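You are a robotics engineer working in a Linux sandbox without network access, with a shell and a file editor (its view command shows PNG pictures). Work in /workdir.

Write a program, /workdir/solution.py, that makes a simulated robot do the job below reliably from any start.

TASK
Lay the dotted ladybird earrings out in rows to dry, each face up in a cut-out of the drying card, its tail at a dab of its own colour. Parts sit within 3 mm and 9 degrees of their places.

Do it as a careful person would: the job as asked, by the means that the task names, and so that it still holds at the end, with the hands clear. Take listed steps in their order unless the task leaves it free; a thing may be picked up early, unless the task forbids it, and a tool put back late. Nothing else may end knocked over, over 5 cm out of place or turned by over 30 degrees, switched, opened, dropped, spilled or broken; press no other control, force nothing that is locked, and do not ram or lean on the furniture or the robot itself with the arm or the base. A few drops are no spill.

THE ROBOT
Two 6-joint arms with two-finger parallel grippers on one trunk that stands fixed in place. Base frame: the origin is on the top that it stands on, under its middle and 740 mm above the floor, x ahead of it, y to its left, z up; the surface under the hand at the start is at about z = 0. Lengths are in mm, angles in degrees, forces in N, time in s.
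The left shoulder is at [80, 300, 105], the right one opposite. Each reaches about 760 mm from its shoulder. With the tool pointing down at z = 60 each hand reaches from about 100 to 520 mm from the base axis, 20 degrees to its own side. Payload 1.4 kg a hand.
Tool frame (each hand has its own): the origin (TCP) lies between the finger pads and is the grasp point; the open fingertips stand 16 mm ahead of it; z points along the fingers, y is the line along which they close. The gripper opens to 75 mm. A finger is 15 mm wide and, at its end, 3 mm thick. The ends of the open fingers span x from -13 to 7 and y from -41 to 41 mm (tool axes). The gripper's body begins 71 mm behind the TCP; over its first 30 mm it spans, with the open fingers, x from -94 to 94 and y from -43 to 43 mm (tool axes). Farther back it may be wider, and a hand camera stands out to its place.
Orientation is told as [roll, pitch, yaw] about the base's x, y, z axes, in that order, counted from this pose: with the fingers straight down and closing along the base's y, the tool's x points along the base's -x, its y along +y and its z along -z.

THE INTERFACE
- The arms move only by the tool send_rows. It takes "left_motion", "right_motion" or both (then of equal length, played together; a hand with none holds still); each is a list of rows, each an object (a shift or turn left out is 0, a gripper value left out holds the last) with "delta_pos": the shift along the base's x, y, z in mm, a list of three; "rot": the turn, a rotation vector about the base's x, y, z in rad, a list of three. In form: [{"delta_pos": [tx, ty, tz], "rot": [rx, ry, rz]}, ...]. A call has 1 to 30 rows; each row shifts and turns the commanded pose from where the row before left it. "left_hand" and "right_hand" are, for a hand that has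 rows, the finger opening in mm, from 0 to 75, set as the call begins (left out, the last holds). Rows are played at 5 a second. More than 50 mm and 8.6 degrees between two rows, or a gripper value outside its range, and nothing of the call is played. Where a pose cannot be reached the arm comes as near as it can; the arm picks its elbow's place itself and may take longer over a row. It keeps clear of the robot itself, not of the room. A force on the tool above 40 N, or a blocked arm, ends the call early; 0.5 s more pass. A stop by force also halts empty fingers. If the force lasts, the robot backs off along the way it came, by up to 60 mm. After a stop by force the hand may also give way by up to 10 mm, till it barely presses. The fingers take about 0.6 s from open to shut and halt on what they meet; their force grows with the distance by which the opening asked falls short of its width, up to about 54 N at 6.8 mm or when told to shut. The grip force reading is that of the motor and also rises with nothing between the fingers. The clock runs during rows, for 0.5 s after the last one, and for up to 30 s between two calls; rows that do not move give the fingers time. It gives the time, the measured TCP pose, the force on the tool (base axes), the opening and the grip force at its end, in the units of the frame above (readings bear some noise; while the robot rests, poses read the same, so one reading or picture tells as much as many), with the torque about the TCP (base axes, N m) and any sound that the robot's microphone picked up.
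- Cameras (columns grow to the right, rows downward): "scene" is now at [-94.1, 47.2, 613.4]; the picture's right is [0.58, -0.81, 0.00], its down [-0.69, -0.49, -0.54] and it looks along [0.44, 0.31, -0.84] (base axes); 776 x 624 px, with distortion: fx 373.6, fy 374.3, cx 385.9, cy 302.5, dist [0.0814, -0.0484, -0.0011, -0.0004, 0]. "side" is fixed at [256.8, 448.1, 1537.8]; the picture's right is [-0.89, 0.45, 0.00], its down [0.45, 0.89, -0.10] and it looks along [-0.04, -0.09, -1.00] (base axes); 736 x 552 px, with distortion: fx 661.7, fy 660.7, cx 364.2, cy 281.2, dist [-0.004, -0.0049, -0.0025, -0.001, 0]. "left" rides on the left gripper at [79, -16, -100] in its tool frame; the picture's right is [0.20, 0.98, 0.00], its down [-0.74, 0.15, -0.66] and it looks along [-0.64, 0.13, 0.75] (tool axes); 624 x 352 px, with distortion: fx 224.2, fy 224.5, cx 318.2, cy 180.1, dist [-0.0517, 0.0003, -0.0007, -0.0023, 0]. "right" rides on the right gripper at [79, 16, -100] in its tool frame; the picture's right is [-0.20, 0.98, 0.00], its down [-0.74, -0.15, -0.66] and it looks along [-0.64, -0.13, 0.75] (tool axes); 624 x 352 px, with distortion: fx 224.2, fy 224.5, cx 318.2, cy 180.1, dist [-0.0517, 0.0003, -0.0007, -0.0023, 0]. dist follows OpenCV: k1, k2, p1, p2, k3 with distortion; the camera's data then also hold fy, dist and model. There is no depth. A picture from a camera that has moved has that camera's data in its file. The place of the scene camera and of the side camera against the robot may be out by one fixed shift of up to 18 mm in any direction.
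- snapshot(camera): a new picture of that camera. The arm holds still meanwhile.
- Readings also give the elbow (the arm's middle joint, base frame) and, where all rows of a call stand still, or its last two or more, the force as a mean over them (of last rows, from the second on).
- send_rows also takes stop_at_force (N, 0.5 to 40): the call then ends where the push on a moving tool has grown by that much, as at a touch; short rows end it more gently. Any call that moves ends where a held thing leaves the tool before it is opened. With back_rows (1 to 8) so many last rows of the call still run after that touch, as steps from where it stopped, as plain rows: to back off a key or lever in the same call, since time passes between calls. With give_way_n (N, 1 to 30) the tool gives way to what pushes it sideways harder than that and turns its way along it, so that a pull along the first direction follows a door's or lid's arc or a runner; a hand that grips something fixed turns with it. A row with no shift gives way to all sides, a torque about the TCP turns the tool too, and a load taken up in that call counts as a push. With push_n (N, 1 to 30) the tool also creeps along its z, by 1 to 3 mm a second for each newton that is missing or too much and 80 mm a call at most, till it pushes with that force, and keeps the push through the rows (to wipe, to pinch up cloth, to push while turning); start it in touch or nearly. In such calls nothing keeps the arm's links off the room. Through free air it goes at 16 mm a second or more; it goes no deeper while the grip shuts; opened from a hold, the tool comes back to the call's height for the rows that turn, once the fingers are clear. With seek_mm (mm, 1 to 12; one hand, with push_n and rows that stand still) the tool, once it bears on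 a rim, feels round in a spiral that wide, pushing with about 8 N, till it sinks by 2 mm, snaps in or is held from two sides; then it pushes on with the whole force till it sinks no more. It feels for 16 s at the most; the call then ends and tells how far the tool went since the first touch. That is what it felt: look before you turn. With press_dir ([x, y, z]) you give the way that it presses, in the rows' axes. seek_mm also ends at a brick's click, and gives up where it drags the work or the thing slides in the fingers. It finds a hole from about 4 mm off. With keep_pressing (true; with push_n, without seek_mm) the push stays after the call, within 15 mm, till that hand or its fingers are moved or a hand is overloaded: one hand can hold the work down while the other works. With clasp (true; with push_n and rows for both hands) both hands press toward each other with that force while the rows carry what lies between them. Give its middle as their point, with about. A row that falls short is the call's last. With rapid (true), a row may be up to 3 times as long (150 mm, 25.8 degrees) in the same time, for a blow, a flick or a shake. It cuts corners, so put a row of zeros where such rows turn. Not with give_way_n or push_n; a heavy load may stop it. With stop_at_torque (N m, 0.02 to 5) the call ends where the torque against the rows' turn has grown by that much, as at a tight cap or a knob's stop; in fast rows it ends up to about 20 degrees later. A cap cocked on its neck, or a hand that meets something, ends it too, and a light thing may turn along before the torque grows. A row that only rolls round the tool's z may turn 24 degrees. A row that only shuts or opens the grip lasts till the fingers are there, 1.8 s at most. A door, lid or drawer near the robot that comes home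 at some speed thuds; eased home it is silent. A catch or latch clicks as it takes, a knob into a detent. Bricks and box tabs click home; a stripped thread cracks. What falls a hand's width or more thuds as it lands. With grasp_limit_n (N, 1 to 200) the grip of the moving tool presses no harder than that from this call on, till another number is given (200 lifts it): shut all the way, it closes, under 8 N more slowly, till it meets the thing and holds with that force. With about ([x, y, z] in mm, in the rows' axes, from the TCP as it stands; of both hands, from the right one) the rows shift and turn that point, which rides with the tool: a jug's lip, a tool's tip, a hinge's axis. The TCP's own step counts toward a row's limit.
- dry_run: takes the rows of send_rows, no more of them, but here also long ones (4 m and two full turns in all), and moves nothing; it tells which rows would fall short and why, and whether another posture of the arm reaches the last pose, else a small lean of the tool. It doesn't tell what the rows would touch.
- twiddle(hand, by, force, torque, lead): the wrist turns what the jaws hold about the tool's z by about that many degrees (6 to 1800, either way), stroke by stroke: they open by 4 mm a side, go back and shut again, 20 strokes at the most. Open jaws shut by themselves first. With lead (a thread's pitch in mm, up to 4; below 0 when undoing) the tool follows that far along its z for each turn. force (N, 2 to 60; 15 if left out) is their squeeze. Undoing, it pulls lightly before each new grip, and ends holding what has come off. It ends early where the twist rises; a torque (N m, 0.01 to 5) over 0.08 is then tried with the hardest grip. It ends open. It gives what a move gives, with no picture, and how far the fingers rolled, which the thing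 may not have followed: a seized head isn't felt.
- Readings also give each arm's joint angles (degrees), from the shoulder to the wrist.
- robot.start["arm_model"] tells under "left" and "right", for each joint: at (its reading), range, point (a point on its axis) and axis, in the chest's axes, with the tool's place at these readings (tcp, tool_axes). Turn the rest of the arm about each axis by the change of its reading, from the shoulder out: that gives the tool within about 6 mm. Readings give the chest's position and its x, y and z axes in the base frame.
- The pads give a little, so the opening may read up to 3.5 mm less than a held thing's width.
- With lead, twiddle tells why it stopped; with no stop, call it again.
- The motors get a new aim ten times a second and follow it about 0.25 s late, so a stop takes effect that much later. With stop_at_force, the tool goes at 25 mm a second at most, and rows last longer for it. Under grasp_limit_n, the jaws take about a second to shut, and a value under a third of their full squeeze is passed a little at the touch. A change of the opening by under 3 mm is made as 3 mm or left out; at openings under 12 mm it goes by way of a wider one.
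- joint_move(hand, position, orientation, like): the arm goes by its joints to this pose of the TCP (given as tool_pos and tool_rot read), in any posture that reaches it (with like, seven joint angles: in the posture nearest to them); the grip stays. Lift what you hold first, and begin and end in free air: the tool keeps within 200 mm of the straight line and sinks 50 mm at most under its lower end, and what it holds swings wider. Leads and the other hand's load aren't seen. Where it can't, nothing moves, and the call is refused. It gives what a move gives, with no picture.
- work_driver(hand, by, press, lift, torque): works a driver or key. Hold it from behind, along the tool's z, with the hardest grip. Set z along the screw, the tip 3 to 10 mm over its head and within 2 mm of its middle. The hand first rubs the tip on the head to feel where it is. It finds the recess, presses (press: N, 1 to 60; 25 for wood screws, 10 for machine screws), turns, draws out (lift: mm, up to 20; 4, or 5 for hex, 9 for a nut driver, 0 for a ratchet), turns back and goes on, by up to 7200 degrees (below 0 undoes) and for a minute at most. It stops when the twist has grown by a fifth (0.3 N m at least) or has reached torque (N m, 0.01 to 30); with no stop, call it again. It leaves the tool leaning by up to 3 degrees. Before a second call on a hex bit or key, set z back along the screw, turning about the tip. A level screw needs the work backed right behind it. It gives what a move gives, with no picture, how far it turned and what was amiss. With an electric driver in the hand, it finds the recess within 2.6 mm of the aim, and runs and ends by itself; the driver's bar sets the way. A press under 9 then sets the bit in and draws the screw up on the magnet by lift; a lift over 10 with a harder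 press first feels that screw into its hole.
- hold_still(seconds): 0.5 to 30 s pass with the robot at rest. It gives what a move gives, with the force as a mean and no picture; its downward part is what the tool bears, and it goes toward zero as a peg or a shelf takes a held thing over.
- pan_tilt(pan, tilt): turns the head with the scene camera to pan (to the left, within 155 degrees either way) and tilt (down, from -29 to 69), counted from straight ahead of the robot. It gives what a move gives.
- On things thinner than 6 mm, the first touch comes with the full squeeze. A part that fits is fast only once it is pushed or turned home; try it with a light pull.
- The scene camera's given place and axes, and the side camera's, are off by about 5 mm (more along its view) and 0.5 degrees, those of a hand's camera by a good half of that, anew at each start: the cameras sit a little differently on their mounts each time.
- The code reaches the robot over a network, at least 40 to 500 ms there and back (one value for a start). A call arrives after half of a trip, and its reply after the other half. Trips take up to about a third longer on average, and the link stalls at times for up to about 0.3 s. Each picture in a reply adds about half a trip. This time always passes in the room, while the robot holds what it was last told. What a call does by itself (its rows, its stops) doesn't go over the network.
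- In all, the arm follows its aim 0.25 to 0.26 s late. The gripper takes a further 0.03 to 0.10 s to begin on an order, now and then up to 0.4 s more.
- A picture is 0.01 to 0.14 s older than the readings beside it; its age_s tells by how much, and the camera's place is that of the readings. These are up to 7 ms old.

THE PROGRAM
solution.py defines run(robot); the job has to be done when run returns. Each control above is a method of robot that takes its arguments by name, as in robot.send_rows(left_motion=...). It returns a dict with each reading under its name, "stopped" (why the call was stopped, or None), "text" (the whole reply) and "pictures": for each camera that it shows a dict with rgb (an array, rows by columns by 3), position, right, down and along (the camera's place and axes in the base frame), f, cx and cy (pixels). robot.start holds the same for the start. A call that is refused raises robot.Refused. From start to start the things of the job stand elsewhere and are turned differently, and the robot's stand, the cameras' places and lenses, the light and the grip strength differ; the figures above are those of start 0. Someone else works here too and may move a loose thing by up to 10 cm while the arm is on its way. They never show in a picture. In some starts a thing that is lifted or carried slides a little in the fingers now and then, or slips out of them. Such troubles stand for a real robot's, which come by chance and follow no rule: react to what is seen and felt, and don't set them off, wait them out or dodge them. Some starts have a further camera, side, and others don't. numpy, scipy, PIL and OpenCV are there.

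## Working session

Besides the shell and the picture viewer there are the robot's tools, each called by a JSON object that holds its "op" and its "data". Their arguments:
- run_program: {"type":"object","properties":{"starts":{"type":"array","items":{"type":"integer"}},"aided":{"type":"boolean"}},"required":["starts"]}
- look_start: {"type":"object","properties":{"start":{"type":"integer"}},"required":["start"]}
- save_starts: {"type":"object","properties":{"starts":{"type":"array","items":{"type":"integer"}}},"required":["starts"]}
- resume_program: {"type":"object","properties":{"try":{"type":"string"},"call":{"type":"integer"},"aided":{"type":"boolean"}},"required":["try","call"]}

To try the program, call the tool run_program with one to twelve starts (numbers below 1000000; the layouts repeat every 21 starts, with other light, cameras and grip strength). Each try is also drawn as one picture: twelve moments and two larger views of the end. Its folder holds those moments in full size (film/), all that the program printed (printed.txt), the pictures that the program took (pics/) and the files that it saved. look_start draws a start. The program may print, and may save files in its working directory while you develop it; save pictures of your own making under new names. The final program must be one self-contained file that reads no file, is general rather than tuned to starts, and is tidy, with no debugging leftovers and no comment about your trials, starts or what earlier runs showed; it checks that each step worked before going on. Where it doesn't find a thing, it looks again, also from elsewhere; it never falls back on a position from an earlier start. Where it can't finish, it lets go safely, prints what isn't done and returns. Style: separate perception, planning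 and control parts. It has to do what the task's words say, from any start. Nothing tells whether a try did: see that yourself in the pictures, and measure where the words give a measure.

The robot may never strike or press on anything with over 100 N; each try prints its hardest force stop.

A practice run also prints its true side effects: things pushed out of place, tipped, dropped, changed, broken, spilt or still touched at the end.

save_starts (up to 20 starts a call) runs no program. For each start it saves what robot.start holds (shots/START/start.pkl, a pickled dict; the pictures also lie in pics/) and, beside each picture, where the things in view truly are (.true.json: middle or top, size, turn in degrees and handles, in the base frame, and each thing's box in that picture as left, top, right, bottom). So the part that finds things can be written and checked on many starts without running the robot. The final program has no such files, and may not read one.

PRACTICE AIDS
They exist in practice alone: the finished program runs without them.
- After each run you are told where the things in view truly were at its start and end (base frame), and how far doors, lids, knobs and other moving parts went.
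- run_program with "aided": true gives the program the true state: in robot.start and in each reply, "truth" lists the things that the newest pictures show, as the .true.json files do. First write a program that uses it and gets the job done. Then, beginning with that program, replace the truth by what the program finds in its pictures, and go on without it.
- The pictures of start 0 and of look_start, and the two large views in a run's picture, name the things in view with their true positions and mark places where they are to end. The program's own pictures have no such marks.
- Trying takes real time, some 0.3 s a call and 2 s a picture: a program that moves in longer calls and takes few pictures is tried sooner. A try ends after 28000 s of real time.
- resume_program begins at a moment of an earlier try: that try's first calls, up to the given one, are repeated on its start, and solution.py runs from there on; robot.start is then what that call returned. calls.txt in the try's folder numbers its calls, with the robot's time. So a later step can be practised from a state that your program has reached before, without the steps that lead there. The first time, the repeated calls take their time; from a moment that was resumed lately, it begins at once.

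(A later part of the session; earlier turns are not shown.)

{"op": "run_program", "data": {"starts": [137,147,150,154,156,157,158,160,161,164]}}

```text
start 137: the program ran to its end; ended at 1246 s after 808 calls; force stops 0; side effects: none; picture: runs/029_start137/film.png
truly, at the start (base frame, mm): drying card middle [275.0, 160.0, 6.0], turned -90.0 degrees; red ladybird earring middle [276.0, -53.0, 5.0], turned -146.0 degrees; red ladybird earring middle [30.0, -146.0, 5.0], turned -134.0 degrees; yellow ladybird earring middle [221.0, 418.0, 5.0], turned -175.0 degrees; yellow ladybird earring middle [164.0, 393.0, 5.0], turned 162.0 degrees; green ladybird earring middle [93.0, -31.0, 5.0], turned -126.0 degrees; green ladybird earring middle [180.0, 510.0, 5.0], turned 73.0 degrees; white ladybird earring middle [458.0, -64.0, 5.0], turned 74.0 degrees; white ladybird earring middle [373.0, 487.0, 5.0], turned 76.0 degrees; green ladybird earring middle [442.0, -185.0, 5.0], turned -66.0 degrees; green ladybird earring middle [127.0, 239.0, 5.0], turned 146.0 degrees; white ladybird earring middle [263.0, -178.0, 5.0], turned 98.0 degrees; white ladybird earring middle [321.0, 367.0, 5.0], turned 103.0 degrees; red ladybird earring middle [355.0, -149.0, 5.0], turned -44.0 degrees; red ladybird earring middle [359.0, -66.0, 5.0], turned -134.0 degrees; yellow ladybird earring middle [437.0, 259.0, 5.0], turned 122.0 degrees
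truly, at the end (base frame, mm): drying card middle [275.0, 160.0, 6.0], turned -90.0 degrees; red ladybird earring middle [245.0, 142.0, 13.0], turned -90.0 degrees; red ladybird earring middle [323.0, 286.0, 13.0], turned -89.0 degrees; yellow ladybird earring middle [245.0, 70.0, 13.0], turned -90.0 degrees; yellow ladybird earring middle [324.0, 178.0, 13.0], turned -90.0 degrees; green ladybird earring middle [246.0, 286.0, 13.0], turned -90.0 degrees; green ladybird earring middle [322.0, 106.0, 13.0], turned -91.0 degrees; white ladybird earring middle [245.0, 178.0, 13.0], turned -90.0 degrees; white ladybird earring middle [244.0, 214.0, 13.0], turned -90.0 degrees; green ladybird earring middle [323.0, 142.0, 13.0], turned -89.0 degrees; green ladybird earring middle [245.0, 250.0, 13.0], turned -90.0 degrees; white ladybird earring middle [323.0, 70.0, 13.0], turned -90.0 degrees; white ladybird earring middle [323.0, 34.0, 13.0], turned -91.0 degrees; red ladybird earring middle [323.0, 250.0, 13.0], turned -90.0 degrees; red ladybird earring middle [245.0, 106.0, 13.0], turned -90.0 degrees; yellow ladybird earring middle [245.0, 34.0, 13.0], turned -89.0 degrees
All earrings lie in their cut-outs.
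calls 808 pics 236 real 926 s cpu 70 {'pick': 21, 'drag': 0, 'seat': 16, 'put_down': 5, 'empty_hand': 0, 'search': 1, 'calibrate': 2}

start 147: the program ran to its end; ended at 956 s after 660 calls; force stops 0; side effects: none; picture: runs/029_start147/film.png
truly, at the start (base frame, mm): drying card middle [275.0, 360.0, 6.0], turned -90.0 degrees; red ladybird earring middle [198.0, 116.0, 5.0], turned -117.0 degrees; red ladybird earring middle [59.0, 149.0, 5.0], turned -59.0 degrees; yellow ladybird earring middle [227.0, 765.0, 5.0], turned 116.0 degrees; yellow ladybird earring middle [47.0, 627.0, 5.0], turned -42.0 degrees; green ladybird earring middle [148.0, 314.0, 5.0], turned -7.0 degrees; green ladybird earring middle [255.0, 647.0, 5.0], turned -103.0 degrees; white ladybird earring middle [406.0, 136.0, 5.0], turned -47.0 degrees; white ladybird earring middle [373.0, 674.0, 5.0], turned -73.0 degrees; green ladybird earring middle [371.0, 9.0, 5.0], turned -126.0 degrees; green ladybird earring middle [104.0, 599.0, 5.0], turned 157.0 degrees; white ladybird earring middle [341.0, 93.0, 5.0], turned -74.0 degrees; white ladybird earring middle [362.0, 627.0, 5.0], turned -87.0 degrees; red ladybird earring middle [271.0, 111.0, 5.0], turned 107.0 degrees; red ladybird earring middle [267.0, 160.0, 5.0], turned -121.0 degrees; yellow ladybird earring middle [418.0, 525.0, 5.0], turned 12.0 degrees
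truly, at the end (base frame, mm): drying card middle [275.0, 360.0, 6.0], turned -90.0 degrees; red ladybird earring middle [323.0, 486.0, 13.0], turned -90.0 degrees; red ladybird earring middle [246.0, 342.0, 13.0], turned -88.0 degrees; yellow ladybird earring middle [323.0, 414.0, 13.0], turned -90.0 degrees; yellow ladybird earring middle [244.0, 234.0, 13.0], turned -90.0 degrees; green ladybird earring middle [323.0, 342.0, 13.0], turned -90.0 degrees; white ladybird earring middle [245.0, 378.0, 13.0], turned -90.0 degrees; white ladybird earring middle [323.0, 270.0, 13.0], turned -90.0 degrees; green ladybird earring middle [323.0, 305.0, 13.0], turned -92.0 degrees; green ladybird earring middle [245.0, 450.0, 13.0], turned -91.0 degrees; white ladybird earring middle [245.0, 414.0, 13.0], turned -90.0 degrees; white ladybird earring middle [323.0, 234.0, 13.0], turned -90.0 degrees; red ladybird earring middle [323.0, 450.0, 13.0], turned -89.0 degrees; red ladybird earring middle [245.0, 307.0, 13.0], turned -91.0 degrees; yellow ladybird earring middle [323.0, 378.0, 13.0], turned -90.0 degrees; yellow ladybird earring middle [245.0, 270.0, 13.0], turned -90.0 degrees
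All earrings lie in their cut-outs.
calls 660 pics 197 real 703 s cpu 39 {'pick': 20, 'drag': 0, 'seat': 16, 'put_down': 4, 'empty_hand': 0, 'search': 0, 'calibrate': 1}

start 150: the program ran to its end; ended at 1426 s after 856 calls; force stops 0; side effects: none; picture: runs/029_start150/film.png
truly, at the start (base frame, mm): drying card middle [275.0, 160.0, 6.0], turned -90.0 degrees; red ladybird earring middle [263.0, -49.0, 5.0], turned -156.0 degrees; red ladybird earring middle [114.0, -178.0, 5.0], turned 77.0 degrees; yellow ladybird earring middle [405.0, 547.0, 5.0], turned 51.0 degrees; yellow ladybird earring middle [-10.0, 353.0, 5.0], turned -24.0 degrees; green ladybird earring middle [120.0, 115.0, 5.0], turned -148.0 degrees; green ladybird earring middle [231.0, 464.0, 5.0], turned 52.0 degrees; white ladybird earring middle [420.0, -45.0, 5.0], turned -32.0 degrees; white ladybird earring middle [352.0, 437.0, 5.0], turned -2.0 degrees; green ladybird earring middle [411.0, -109.0, 5.0], turned 121.0 degrees; green ladybird earring middle [132.0, 249.0, 5.0], turned 142.0 degrees; white ladybird earring middle [325.0, -164.0, 5.0], turned -13.0 degrees; white ladybird earring middle [423.0, 294.0, 5.0], turned -58.0 degrees; red ladybird earring middle [188.0, -168.0, 5.0], turned 124.0 degrees; red ladybird earring middle [319.0, -56.0, 5.0], turned -136.0 degrees; yellow ladybird earring middle [412.0, 368.0, 5.0], turned -73.0 degrees
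truly, at the end (base frame, mm): drying card middle [275.0, 160.0, 6.0], turned -90.0 degrees; red ladybird earring middle [245.0, 106.0, 13.0], turned -90.0 degrees; red ladybird earring middle [324.0, 250.0, 13.0], turned -90.0 degrees; yellow ladybird earring middle [323.0, 178.0, 13.0], turned -89.0 degrees; yellow ladybird earring middle [245.0, 34.0, 13.0], turned -90.0 degrees; green ladybird earring middle [245.0, 250.0, 13.0], turned -90.0 degrees; green ladybird earring middle [324.0, 106.0, 13.0], turned -89.0 degrees; white ladybird earring middle [245.0, 178.0, 13.0], turned -90.0 degrees; white ladybird earring middle [245.0, 214.0, 13.0], turned -89.0 degrees; green ladybird earring middle [323.0, 142.0, 13.0], turned -89.0 degrees; green ladybird earring middle [245.0, 286.0, 13.0], turned -90.0 degrees; white ladybird earring middle [323.0, 70.0, 13.0], turned -90.0 degrees; white ladybird earring middle [323.0, 34.0, 13.0], turned -89.0 degrees; red ladybird earring middle [244.0, 143.0, 13.0], turned -90.0 degrees; red ladybird earring middle [324.0, 286.0, 13.0], turned -90.0 degrees; yellow ladybird earring middle [323.0, 214.0, 13.0], turned -90.0 degrees
All earrings lie in their cut-outs.
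calls 856 pics 234 real 1033 s cpu 65 {'pick': 26, 'drag': 1, 'seat': 22, 'put_down': 10, 'empty_hand': 4, 'search': 0, 'calibrate': 1}

start 154: the program ran to its end; ended at 1315 s after 758 calls; force stops 0; side effects: none; picture: runs/029_start154/film.png
truly, at the start (base frame, mm): drying card middle [261.0, 342.0, 6.0], turned -90.0 degrees; red ladybird earring middle [293.0, 141.0, 5.0], turned -120.0 degrees; red ladybird earring middle [127.0, 219.0, 5.0], turned -77.0 degrees; yellow ladybird earring middle [354.0, 682.0, 5.0], turned -107.0 degrees; yellow ladybird earring middle [157.0, 606.0, 5.0], turned 170.0 degrees; green ladybird earring middle [89.0, 110.0, 5.0], turned -25.0 degrees; green ladybird earring middle [277.0, 634.0, 5.0], turned 29.0 degrees; white ladybird earring middle [389.0, 149.0, 5.0], turned 1.0 degrees; white ladybird earring middle [430.0, 581.0, 5.0], turned -93.0 degrees; green ladybird earring middle [449.0, 39.0, 5.0], turned 95.0 degrees; green ladybird earring middle [21.0, 433.0, 5.0], turned -5.0 degrees; white ladybird earring middle [393.0, 34.0, 5.0], turned 172.0 degrees; white ladybird earring middle [355.0, 556.0, 5.0], turned -63.0 degrees; red ladybird earring middle [165.0, 107.0, 5.0], turned 139.0 degrees; red ladybird earring middle [435.0, 130.0, 5.0], turned -158.0 degrees; yellow ladybird earring middle [425.0, 454.0, 5.0], turned 178.0 degrees
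truly, at the end (base frame, mm): drying card middle [261.0, 342.0, 6.0], turned -90.0 degrees; red ladybird earring middle [231.0, 288.0, 13.0], turned -90.0 degrees; red ladybird earring middle [309.0, 433.0, 13.0], turned -89.0 degrees; yellow ladybird earring middle [309.0, 396.0, 13.0], turned -89.0 degrees; yellow ladybird earring middle [231.0, 217.0, 13.0], turned -90.0 degrees; green ladybird earring middle [231.0, 432.0, 13.0], turned -90.0 degrees; green ladybird earring middle [231.0, 469.0, 13.0], turned -90.0 degrees; white ladybird earring middle [230.0, 396.0, 13.0], turned -90.0 degrees; white ladybird earring middle [231.0, 360.0, 13.0], turned -90.0 degrees; green ladybird earring middle [309.0, 325.0, 13.0], turned -89.0 degrees; green ladybird earring middle [309.0, 288.0, 13.0], turned -90.0 degrees; white ladybird earring middle [310.0, 217.0, 13.0], turned -89.0 degrees; white ladybird earring middle [310.0, 252.0, 13.0], turned -90.0 degrees; red ladybird earring middle [309.0, 469.0, 13.0], turned -88.0 degrees; red ladybird earring middle [231.0, 324.0, 13.0], turned -90.0 degrees; yellow ladybird earring middle [309.0, 361.0, 13.0], turned -89.0 degrees
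All earrings lie in their cut-outs.
calls 758 pics 229 real 908 s cpu 48 {'pick': 21, 'drag': 1, 'seat': 17, 'put_down': 4, 'empty_hand': 0, 'search': 1, 'calibrate': 1}

start 156: the program ran to its end; ended at 919 s after 599 calls; force stops 0; side effects: none; picture: runs/029_start156/film.png
truly, at the start (base frame, mm): drying card middle [223.0, 306.0, 6.0], turned -93.0 degrees; red ladybird earring middle [167.0, 77.0, 5.0], turned -150.0 degrees; red ladybird earring middle [84.0, -10.0, 5.0], turned -105.0 degrees; yellow ladybird earring middle [319.0, 649.0, 5.0], turned -115.0 degrees; yellow ladybird earring middle [15.0, 439.0, 5.0], turned 41.0 degrees; green ladybird earring middle [59.0, 141.0, 5.0], turned 56.0 degrees; green ladybird earring middle [186.0, 609.0, 5.0], turned -164.0 degrees; white ladybird earring middle [348.0, 168.0, 5.0], turned 178.0 degrees; white ladybird earring middle [265.0, 640.0, 5.0], turned 168.0 degrees; green ladybird earring middle [457.0, -41.0, 5.0], turned -102.0 degrees; green ladybird earring middle [55.0, 511.0, 5.0], turned -2.0 degrees; white ladybird earring middle [229.0, 69.0, 5.0], turned -42.0 degrees; white ladybird earring middle [298.0, 506.0, 5.0], turned -39.0 degrees; red ladybird earring middle [215.0, -41.0, 5.0], turned -93.0 degrees; red ladybird earring middle [336.0, 79.0, 5.0], turned -107.0 degrees; yellow ladybird earring middle [355.0, 325.0, 5.0], turned -52.0 degrees
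truly, at the end (base frame, mm): drying card middle [223.0, 306.0, 6.0], turned -93.0 degrees; red ladybird earring middle [276.0, 393.0, 13.0], turned -93.0 degrees; red ladybird earring middle [191.0, 253.0, 13.0], turned -93.0 degrees; yellow ladybird earring middle [274.0, 357.0, 13.0], turned -93.0 degrees; yellow ladybird earring middle [188.0, 218.0, 13.0], turned -92.0 degrees; green ladybird earring middle [200.0, 433.0, 13.0], turned -93.0 degrees; green ladybird earring middle [271.0, 285.0, 13.0], turned -92.0 degrees; white ladybird earring middle [197.0, 361.0, 13.0], turned -93.0 degrees; white ladybird earring middle [195.0, 325.0, 13.0], turned -93.0 degrees; green ladybird earring middle [269.0, 249.0, 13.0], turned -93.0 degrees; green ladybird earring middle [198.0, 396.0, 13.0], turned -94.0 degrees; white ladybird earring middle [268.0, 213.0, 13.0], turned -93.0 degrees; white ladybird earring middle [265.0, 177.0, 13.0], turned -93.0 degrees; red ladybird earring middle [193.0, 289.0, 13.0], turned -93.0 degrees; red ladybird earring middle [278.0, 429.0, 13.0], turned -92.0 degrees; yellow ladybird earring middle [273.0, 321.0, 13.0], turned -93.0 degrees
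All earrings lie in their cut-outs.
calls 599 pics 175 real 668 s cpu 39 {'pick': 19, 'drag': 1, 'seat': 16, 'put_down': 3, 'empty_hand': 0, 'search': 0, 'calibrate': 1}

start 157: the program ran to its end; ended at 1029 s after 628 calls; force stops 0; side effects: none; picture: runs/029_start157/film.png
truly, at the start (base frame, mm): drying card middle [225.0, 410.0, 6.0], turned -90.0 degrees; red ladybird earring middle [254.0, 199.0, 5.0], turned -130.0 degrees; red ladybird earring middle [74.0, 87.0, 5.0], turned 156.0 degrees; yellow ladybird earring middle [215.0, 756.0, 5.0], turned -22.0 degrees; yellow ladybird earring middle [88.0, 620.0, 5.0], turned -106.0 degrees; green ladybird earring middle [129.0, 173.0, 5.0], turned -162.0 degrees; green ladybird earring middle [283.0, 682.0, 5.0], turned -124.0 degrees; white ladybird earring middle [361.0, 294.0, 5.0], turned 4.0 degrees; white ladybird earring middle [389.0, 656.0, 5.0], turned -158.0 degrees; green ladybird earring middle [356.0, 84.0, 5.0], turned -71.0 degrees; green ladybird earring middle [15.0, 446.0, 5.0], turned 113.0 degrees; white ladybird earring middle [176.0, 188.0, 5.0], turned -12.0 degrees; white ladybird earring middle [281.0, 610.0, 5.0], turned -58.0 degrees; red ladybird earring middle [227.0, 103.0, 5.0], turned 63.0 degrees; red ladybird earring middle [326.0, 144.0, 5.0], turned 166.0 degrees; yellow ladybird earring middle [357.0, 544.0, 5.0], turned 21.0 degrees
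truly, at the end (base frame, mm): drying card middle [225.0, 410.0, 6.0], turned -90.0 degrees; red ladybird earring middle [274.0, 537.0, 13.0], turned -90.0 degrees; red ladybird earring middle [273.0, 501.0, 13.0], turned -89.0 degrees; yellow ladybird earring middle [196.0, 320.0, 13.0], turned -90.0 degrees; yellow ladybird earring middle [273.0, 428.0, 13.0], turned -89.0 degrees; green ladybird earring middle [196.0, 500.0, 13.0], turned -90.0 degrees; green ladybird earring middle [273.0, 356.0, 13.0], turned -90.0 degrees; white ladybird earring middle [195.0, 464.0, 13.0], turned -91.0 degrees; white ladybird earring middle [273.0, 320.0, 13.0], turned -90.0 degrees; green ladybird earring middle [273.0, 392.0, 13.0], turned -90.0 degrees; green ladybird earring middle [195.0, 536.0, 13.0], turned -90.0 degrees; white ladybird earring middle [196.0, 428.0, 13.0], turned -89.0 degrees; white ladybird earring middle [272.0, 285.0, 13.0], turned -89.0 degrees; red ladybird earring middle [195.0, 392.0, 13.0], turned -89.0 degrees; red ladybird earring middle [195.0, 356.0, 13.0], turned -90.0 degrees; yellow ladybird earring middle [273.0, 464.0, 13.0], turned -90.0 degrees
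All earrings lie in their cut-outs.
calls 628 pics 182 real 729 s cpu 41 {'pick': 19, 'drag': 2, 'seat': 16, 'put_down': 3, 'empty_hand': 0, 'search': 0, 'calibrate': 1}

start 158: the program ran to its end; ended at 1314 s after 797 calls; force stops 0; side effects: none; picture: runs/029_start158/film.png
truly, at the start (base frame, mm): drying card middle [275.0, 160.0, 6.0], turned -90.0 degrees; red ladybird earring middle [276.0, -53.0, 5.0], turned -146.0 degrees; red ladybird earring middle [30.0, -146.0, 5.0], turned -134.0 degrees; yellow ladybird earring middle [221.0, 418.0, 5.0], turned -175.0 degrees; yellow ladybird earring middle [164.0, 393.0, 5.0], turned 162.0 degrees; green ladybird earring middle [93.0, -31.0, 5.0], turned -126.0 degrees; green ladybird earring middle [180.0, 510.0, 5.0], turned 73.0 degrees; white ladybird earring middle [458.0, -64.0, 5.0], turned 74.0 degrees; white ladybird earring middle [373.0, 487.0, 5.0], turned 76.0 degrees; green ladybird earring middle [442.0, -185.0, 5.0], turned -66.0 degrees; green ladybird earring middle [127.0, 239.0, 5.0], turned 146.0 degrees; white ladybird earring middle [263.0, -178.0, 5.0], turned 98.0 degrees; white ladybird earring middle [321.0, 367.0, 5.0], turned 103.0 degrees; red ladybird earring middle [355.0, -149.0, 5.0], turned -44.0 degrees; red ladybird earring middle [359.0, -66.0, 5.0], turned -134.0 degrees; yellow ladybird earring middle [437.0, 259.0, 5.0], turned 122.0 degrees
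truly, at the end (base frame, mm): drying card middle [275.0, 160.0, 6.0], turned -90.0 degrees; red ladybird earring middle [244.0, 142.0, 13.0], turned -90.0 degrees; red ladybird earring middle [245.0, 107.0, 13.0], turned -90.0 degrees; yellow ladybird earring middle [245.0, 70.0, 13.0], turned -91.0 degrees; yellow ladybird earring middle [322.0, 178.0, 13.0], turned -89.0 degrees; green ladybird earring middle [245.0, 286.0, 13.0], turned -90.0 degrees; green ladybird earring middle [322.0, 143.0, 13.0], turned -89.0 degrees; white ladybird earring middle [323.0, 70.0, 13.0], turned -90.0 degrees; white ladybird earring middle [244.0, 214.0, 13.0], turned -90.0 degrees; green ladybird earring middle [323.0, 106.0, 13.0], turned -90.0 degrees; green ladybird earring middle [244.0, 250.0, 13.0], turned -90.0 degrees; white ladybird earring middle [323.0, 34.0, 13.0], turned -89.0 degrees; white ladybird earring middle [245.0, 179.0, 13.0], turned -90.0 degrees; red ladybird earring middle [323.0, 250.0, 13.0], turned -90.0 degrees; red ladybird earring middle [322.0, 285.0, 13.0], turned -90.0 degrees; yellow ladybird earring middle [245.0, 34.0, 13.0], turned -90.0 degrees
All earrings lie in their cut-outs.
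calls 797 pics 235 real 918 s cpu 65 {'pick': 22, 'drag': 0, 'seat': 16, 'put_down': 4, 'empty_hand': 1, 'search': 1, 'calibrate': 2}

start 160: the program ran to its end; ended at 1118 s after 639 calls; force stops 0; side effects: none; picture: runs/029_start160/film.png
truly, at the start (base frame, mm): drying card middle [247.0, 361.0, 6.0], turned -89.0 degrees; red ladybird earring middle [157.0, 130.0, 5.0], turned -138.0 degrees; red ladybird earring middle [242.0, 89.0, 5.0], turned 56.0 degrees; yellow ladybird earring middle [339.0, 678.0, 5.0], turned -135.0 degrees; yellow ladybird earring middle [111.0, 607.0, 5.0], turned 133.0 degrees; green ladybird earring middle [88.0, 86.0, 5.0], turned 86.0 degrees; green ladybird earring middle [241.0, 627.0, 5.0], turned -100.0 degrees; white ladybird earring middle [324.0, 114.0, 5.0], turned 1.0 degrees; white ladybird earring middle [439.0, 630.0, 5.0], turned -52.0 degrees; green ladybird earring middle [475.0, 45.0, 5.0], turned -163.0 degrees; green ladybird earring middle [189.0, 577.0, 5.0], turned -172.0 degrees; white ladybird earring middle [399.0, 38.0, 5.0], turned -106.0 degrees; white ladybird earring middle [369.0, 569.0, 5.0], turned -63.0 degrees; red ladybird earring middle [278.0, 11.0, 5.0], turned 76.0 degrees; red ladybird earring middle [406.0, 196.0, 5.0], turned 73.0 degrees; yellow ladybird earring middle [396.0, 408.0, 5.0], turned -101.0 degrees
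truly, at the end (base frame, mm): drying card middle [247.0, 361.0, 6.0], turned -89.0 degrees; red ladybird earring middle [294.0, 452.0, 13.0], turned -89.0 degrees; red ladybird earring middle [292.0, 487.0, 13.0], turned -90.0 degrees; yellow ladybird earring middle [220.0, 270.0, 13.0], turned -89.0 degrees; yellow ladybird earring middle [219.0, 234.0, 13.0], turned -89.0 degrees; green ladybird earring middle [215.0, 449.0, 13.0], turned -89.0 degrees; green ladybird earring middle [297.0, 308.0, 13.0], turned -88.0 degrees; white ladybird earring middle [216.0, 414.0, 13.0], turned -89.0 degrees; white ladybird earring middle [217.0, 378.0, 13.0], turned -89.0 degrees; green ladybird earring middle [296.0, 344.0, 13.0], turned -88.0 degrees; green ladybird earring middle [214.0, 485.0, 13.0], turned -90.0 degrees; white ladybird earring middle [298.0, 235.0, 13.0], turned -89.0 degrees; white ladybird earring middle [297.0, 272.0, 13.0], turned -89.0 degrees; red ladybird earring middle [218.0, 342.0, 13.0], turned -89.0 degrees; red ladybird earring middle [218.0, 306.0, 13.0], turned -88.0 degrees; yellow ladybird earring middle [295.0, 380.0, 13.0], turned -86.0 degrees
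All earrings lie in their cut-outs.
calls 639 pics 177 real 759 s cpu 38 {'pick': 22, 'drag': 0, 'seat': 16, 'put_down': 6, 'empty_hand': 0, 'search': 0, 'calibrate': 1}

start 161: the program ran to its end; ended at 1045 s after 617 calls; force stops 0; side effects: none; picture: runs/029_start161/film.png
truly, at the start (base frame, mm): drying card middle [270.0, 351.0, 6.0], turned -90.0 degrees; red ladybird earring middle [275.0, 141.0, 5.0], turned -153.0 degrees; red ladybird earring middle [24.0, 157.0, 5.0], turned -141.0 degrees; yellow ladybird earring middle [198.0, 769.0, 5.0], turned -142.0 degrees; yellow ladybird earring middle [145.0, 623.0, 5.0], turned 153.0 degrees; green ladybird earring middle [104.0, 176.0, 5.0], turned 79.0 degrees; green ladybird earring middle [293.0, 696.0, 5.0], turned -106.0 degrees; white ladybird earring middle [449.0, 129.0, 5.0], turned -68.0 degrees; white ladybird earring middle [510.0, 705.0, 5.0], turned -70.0 degrees; green ladybird earring middle [413.0, 21.0, 5.0], turned -118.0 degrees; green ladybird earring middle [68.0, 476.0, 5.0], turned -144.0 degrees; white ladybird earring middle [446.0, 84.0, 5.0], turned -94.0 degrees; white ladybird earring middle [231.0, 565.0, 5.0], turned -156.0 degrees; red ladybird earring middle [281.0, 43.0, 5.0], turned 154.0 degrees; red ladybird earring middle [358.0, 156.0, 5.0], turned -123.0 degrees; yellow ladybird earring middle [378.0, 599.0, 5.0], turned -148.0 degrees
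truly, at the end (base frame, mm): drying card middle [270.0, 351.0, 6.0], turned -90.0 degrees; red ladybird earring middle [240.0, 334.0, 13.0], turned -90.0 degrees; red ladybird earring middle [240.0, 297.0, 13.0], turned -90.0 degrees; yellow ladybird earring middle [318.0, 406.0, 13.0], turned -91.0 degrees; yellow ladybird earring middle [239.0, 262.0, 13.0], turned -90.0 degrees; green ladybird earring middle [240.0, 477.0, 13.0], turned -91.0 degrees; green ladybird earring middle [318.0, 333.0, 13.0], turned -90.0 degrees; white ladybird earring middle [317.0, 261.0, 13.0], turned -91.0 degrees; white ladybird earring middle [240.0, 370.0, 13.0], turned -90.0 degrees; green ladybird earring middle [317.0, 297.0, 13.0], turned -90.0 degrees; green ladybird earring middle [241.0, 442.0, 13.0], turned -90.0 degrees; white ladybird earring middle [317.0, 225.0, 13.0], turned -90.0 degrees; white ladybird earring middle [239.0, 406.0, 13.0], turned -89.0 degrees; red ladybird earring middle [318.0, 442.0, 13.0], turned -90.0 degrees; red ladybird earring middle [318.0, 477.0, 13.0], turned -91.0 degrees; yellow ladybird earring middle [318.0, 369.0, 13.0], turned -89.0 degrees
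All earrings lie in their cut-outs.
calls 617 pics 184 real 751 s cpu 38 {'pick': 19, 'drag': 0, 'seat': 16, 'put_down': 3, 'empty_hand': 0, 'search': 0, 'calibrate': 1}

start 164: the program ran to its end; ended at 1362 s after 668 calls; force stops 0; side effects: none; picture: runs/029_start164/film.png
truly, at the start (base frame, mm): drying card middle [215.0, 235.0, 6.0], turned 86.0 degrees; red ladybird earring middle [250.0, 4.0, 5.0], turned -22.0 degrees; red ladybird earring middle [166.0, -68.0, 5.0], turned -129.0 degrees; yellow ladybird earring middle [403.0, 553.0, 5.0], turned 30.0 degrees; yellow ladybird earring middle [305.0, 624.0, 5.0], turned 49.0 degrees; green ladybird earring middle [35.0, 89.0, 5.0], turned 28.0 degrees; green ladybird earring middle [292.0, 551.0, 5.0], turned -7.0 degrees; white ladybird earring middle [507.0, 25.0, 5.0], turned -72.0 degrees; white ladybird earring middle [363.0, 635.0, 5.0], turned 179.0 degrees; green ladybird earring middle [449.0, -40.0, 5.0], turned 153.0 degrees; green ladybird earring middle [99.0, 465.0, 5.0], turned -70.0 degrees; white ladybird earring middle [342.0, -41.0, 5.0], turned 151.0 degrees; white ladybird earring middle [368.0, 390.0, 5.0], turned -162.0 degrees; red ladybird earring middle [278.0, -99.0, 5.0], turned 103.0 degrees; red ladybird earring middle [347.0, 85.0, 5.0], turned -170.0 degrees; yellow ladybird earring middle [388.0, 487.0, 5.0], turned -108.0 degrees
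truly, at the end (base frame, mm): drying card middle [244.0, 283.0, 6.0], turned 87.0 degrees; red ladybird earring middle [191.0, 197.0, 13.0], turned 87.0 degrees; red ladybird earring middle [275.0, 300.0, 13.0], turned 87.0 degrees; yellow ladybird earring middle [195.0, 268.0, 13.0], turned 86.0 degrees; yellow ladybird earring middle [279.0, 372.0, 13.0], turned 86.0 degrees; green ladybird earring middle [266.0, 155.0, 13.0], turned 86.0 degrees; green ladybird earring middle [197.0, 304.0, 13.0], turned 87.0 degrees; white ladybird earring middle [202.0, 377.0, 13.0], turned 87.0 degrees; white ladybird earring middle [270.0, 227.0, 13.0], turned 88.0 degrees; green ladybird earring middle [199.0, 340.0, 13.0], turned 86.0 degrees; green ladybird earring middle [269.0, 191.0, 13.0], turned 87.0 degrees; white ladybird earring middle [273.0, 264.0, 13.0], turned 86.0 degrees; white ladybird earring middle [204.0, 412.0, 13.0], turned 87.0 degrees; red ladybird earring middle [277.0, 336.0, 13.0], turned 86.0 degrees; red ladybird earring middle [188.0, 161.0, 13.0], turned 86.0 degrees; yellow ladybird earring middle [282.0, 407.0, 13.0], turned 87.0 degrees
All earrings lie in their cut-outs.
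calls 668 pics 195 real 896 s cpu 46 {'pick': 19, 'drag': 1, 'seat': 16, 'put_down': 3, 'empty_hand': 0, 'search': 0, 'calibrate': 2}
```

```bash
cd /workdir; for s in 150 158 164; do echo == $s; grep "! \|REPLY\|is_seated -> False\|SOUND" runs/029_start$s/trace.txt | cut -c1-200; done; grep " card (" runs/029_start164/trace.txt | cut -c1-80; grep -B8 -A6 "! seat" runs/029_start150/trace.txt | cut -c1-200 | head -90
```

```text
== 150
  78 p 22   148s    ! seat Setback('the earring has slid in the fingers')
 245 p 69   429s   REPLY dry_run left hand would fall short: row 27, 28, 29, 30 (row 27: the arm would meet the robot's body; short by 13.0 mm and 7.0 degrees; another posture of the arm reaches the l
 348 p 96   599s    ! seat Setback('the earring has slid in the fingers')
 664 p184  1092s    ! seat Setback('the earring has slid in the fingers')
== 158
 102 p 30   183s    REPLY dry_run left hand would fall short: row 9 (row 9: the arm would meet the robot's body; short by 4.0 mm and 0.0 degrees; another posture of the arm reaches the last pose)
 102 p 30   183s    ! pick Unreachable('the arm would fall short')
== 164
  14 p  3    34s   card (221 242 10 176°) dabs rryyggwwggwwrryy walls [  inf 732
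  59 p 17   135s    card (249 290 10 177°) dabs rryyggwwggwwrryy walls [  inf 73
 105 p 31   242s    card (249 290 10 177°) dabs rryyggwwggwwrryy walls [  inf 73
  61 p 17   122s   inspect red(270 -32 0 0°) h0
  64 p 18   127s    find_earring -> True red(268 -34 0 -67°)c h0 0.2s
  64 p 18   127s   transfer -> T[left g(-0,-0) cost 1.1 slot 12 spot False] 0.1s
  67 p 19   131s   find_earring -> True red(267 -33 0 -66°)c h0 0.2s
  67 p 19   131s   pick left red(267 -33 0 -66°) h1 (0 0 16 180°)
  69 p 19   135s    settle 0 [ 0.95  0.1   0.36  0.06 -0.41 -0.31] [ 0.95  0.1   0.36  0.06 -0.41 -0.31]
  75 p 21   144s   seat left red(267 -33 0 -66°) h1 12
  78 p 22   148s    held change None
  78 p 22   148s    ! seat Setback('the earring has slid in the fingers')
  78 p 22   148s   empty_hand left red(267 -33 0 -66°) h2
  80 p 22   152s    look_round
  86 p 25   158s    put_down left red(267 -33 0 -66°) h2 (260 380 0 120°)
  94 p 25   178s   survey
  98 p 25   190s    look_round
 104 p 28   196s    card (284 166 10 -0°) dabs rryyggwwggwwrryy walls [440. 630.] loose 17 g125,132 g150,265 g432,-98 g252,465 r322,-42 y412,370 y335,368 r259,380 w362,430 r208,-155 r138,-175 w332,-17
--
 331 p 91   570s   inspect yellow(412 370 0 0°) h0
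 334 p 92   576s    find_earring -> True yellow(410 370 0 16°)c h0 0.2s
 334 p 92   576s   transfer -> T[left g(13,-10) cost 4.4 slot 2 spot False] 0.1s
 337 p 93   580s   find_earring -> True yellow(411 370 0 16°)c h0 0.2s
 337 p 93   580s   pick left yellow(411 370 0 16°) h1 (0 0 17 -167°)
 339 p 93   584s    settle 0 [-0.46  0.48  0.3   0.01  0.03  0.03] [-0.46  0.48  0.3   0.01  0.03  0.03]
 345 p 95   592s   seat left yellow(411 370 0 16°) h1 2
 348 p 96   599s    held change None
 348 p 96   599s    ! seat Setback('the earring has slid in the fingers')
 348 p 96   599s   empty_hand left yellow(411 370 0 16°) h2
 350 p 96   602s    look_round
 356 p 99   609s    put_down left yellow(411 370 0 16°) h2 (260 380 0 24°)
 364 p 99   626s   survey
 368 p 99   635s    look_round
 374 p102   642s    card (283 165 10 -0°) dabs rryyggwwggwwrryy walls [440. 630.] loose 11 g125,132 g150,265 g432,-98 g252,465 y260,380 w362,430 w332,-170 w422,292 w425,-50 y425,545 g258,-355
--
 636 p174  1055s   transfer -> T[left g(-154,29) cost 15.1 slot 11 spot False] 0.2s
 640 p175  1065s   find_earring -> True white(423 293 0 32°)c h0 0.2s
 640 p175  1065s   pick left white(423 293 0 32°) h1 (-3 -2 17 26°)
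 642 p175  1069s    settle 0 [-1.21 -0.86  0.16  0.02  0.41 -0.13] [-1.21 -0.86  0.16  0.02  0.41 -0.13]
 648 p177  1077s    held change [ 0.03  0.42 -0.    0.   -0.    2.05]
 648 p177  1077s   seat left white(423 293 0 32°) h1 11
 664 p184  1092s    held change [ 0.61  0.13 -0.    0.   -0.   19.24]
 664 p184  1092s    settle 4 [ 0.44  0.14 -0.44  0.02  0.44 -0.02] [ 0.45  0.03 -0.37 -0.03  0.44  0.04]
 664 p184  1092s    ! seat Setback('the earring has slid in the fingers')
 664 p184  1092s   empty_hand left white(423 293 0 32°) h2
 668 p184  1103s    look_round
 674 p187  1110s    put_down left white(423 293 0 32°) h2 (220 380 0 -72°)
 682 p187  1130s   survey
 686 p187  1142s    look_round
 692 p190  1149s    card (284 165 10 0°) dabs rryyggwwggwwrryy walls [440. 630.] loose 4 w332,-170 w221,379 w425,-50 g258,-355
```

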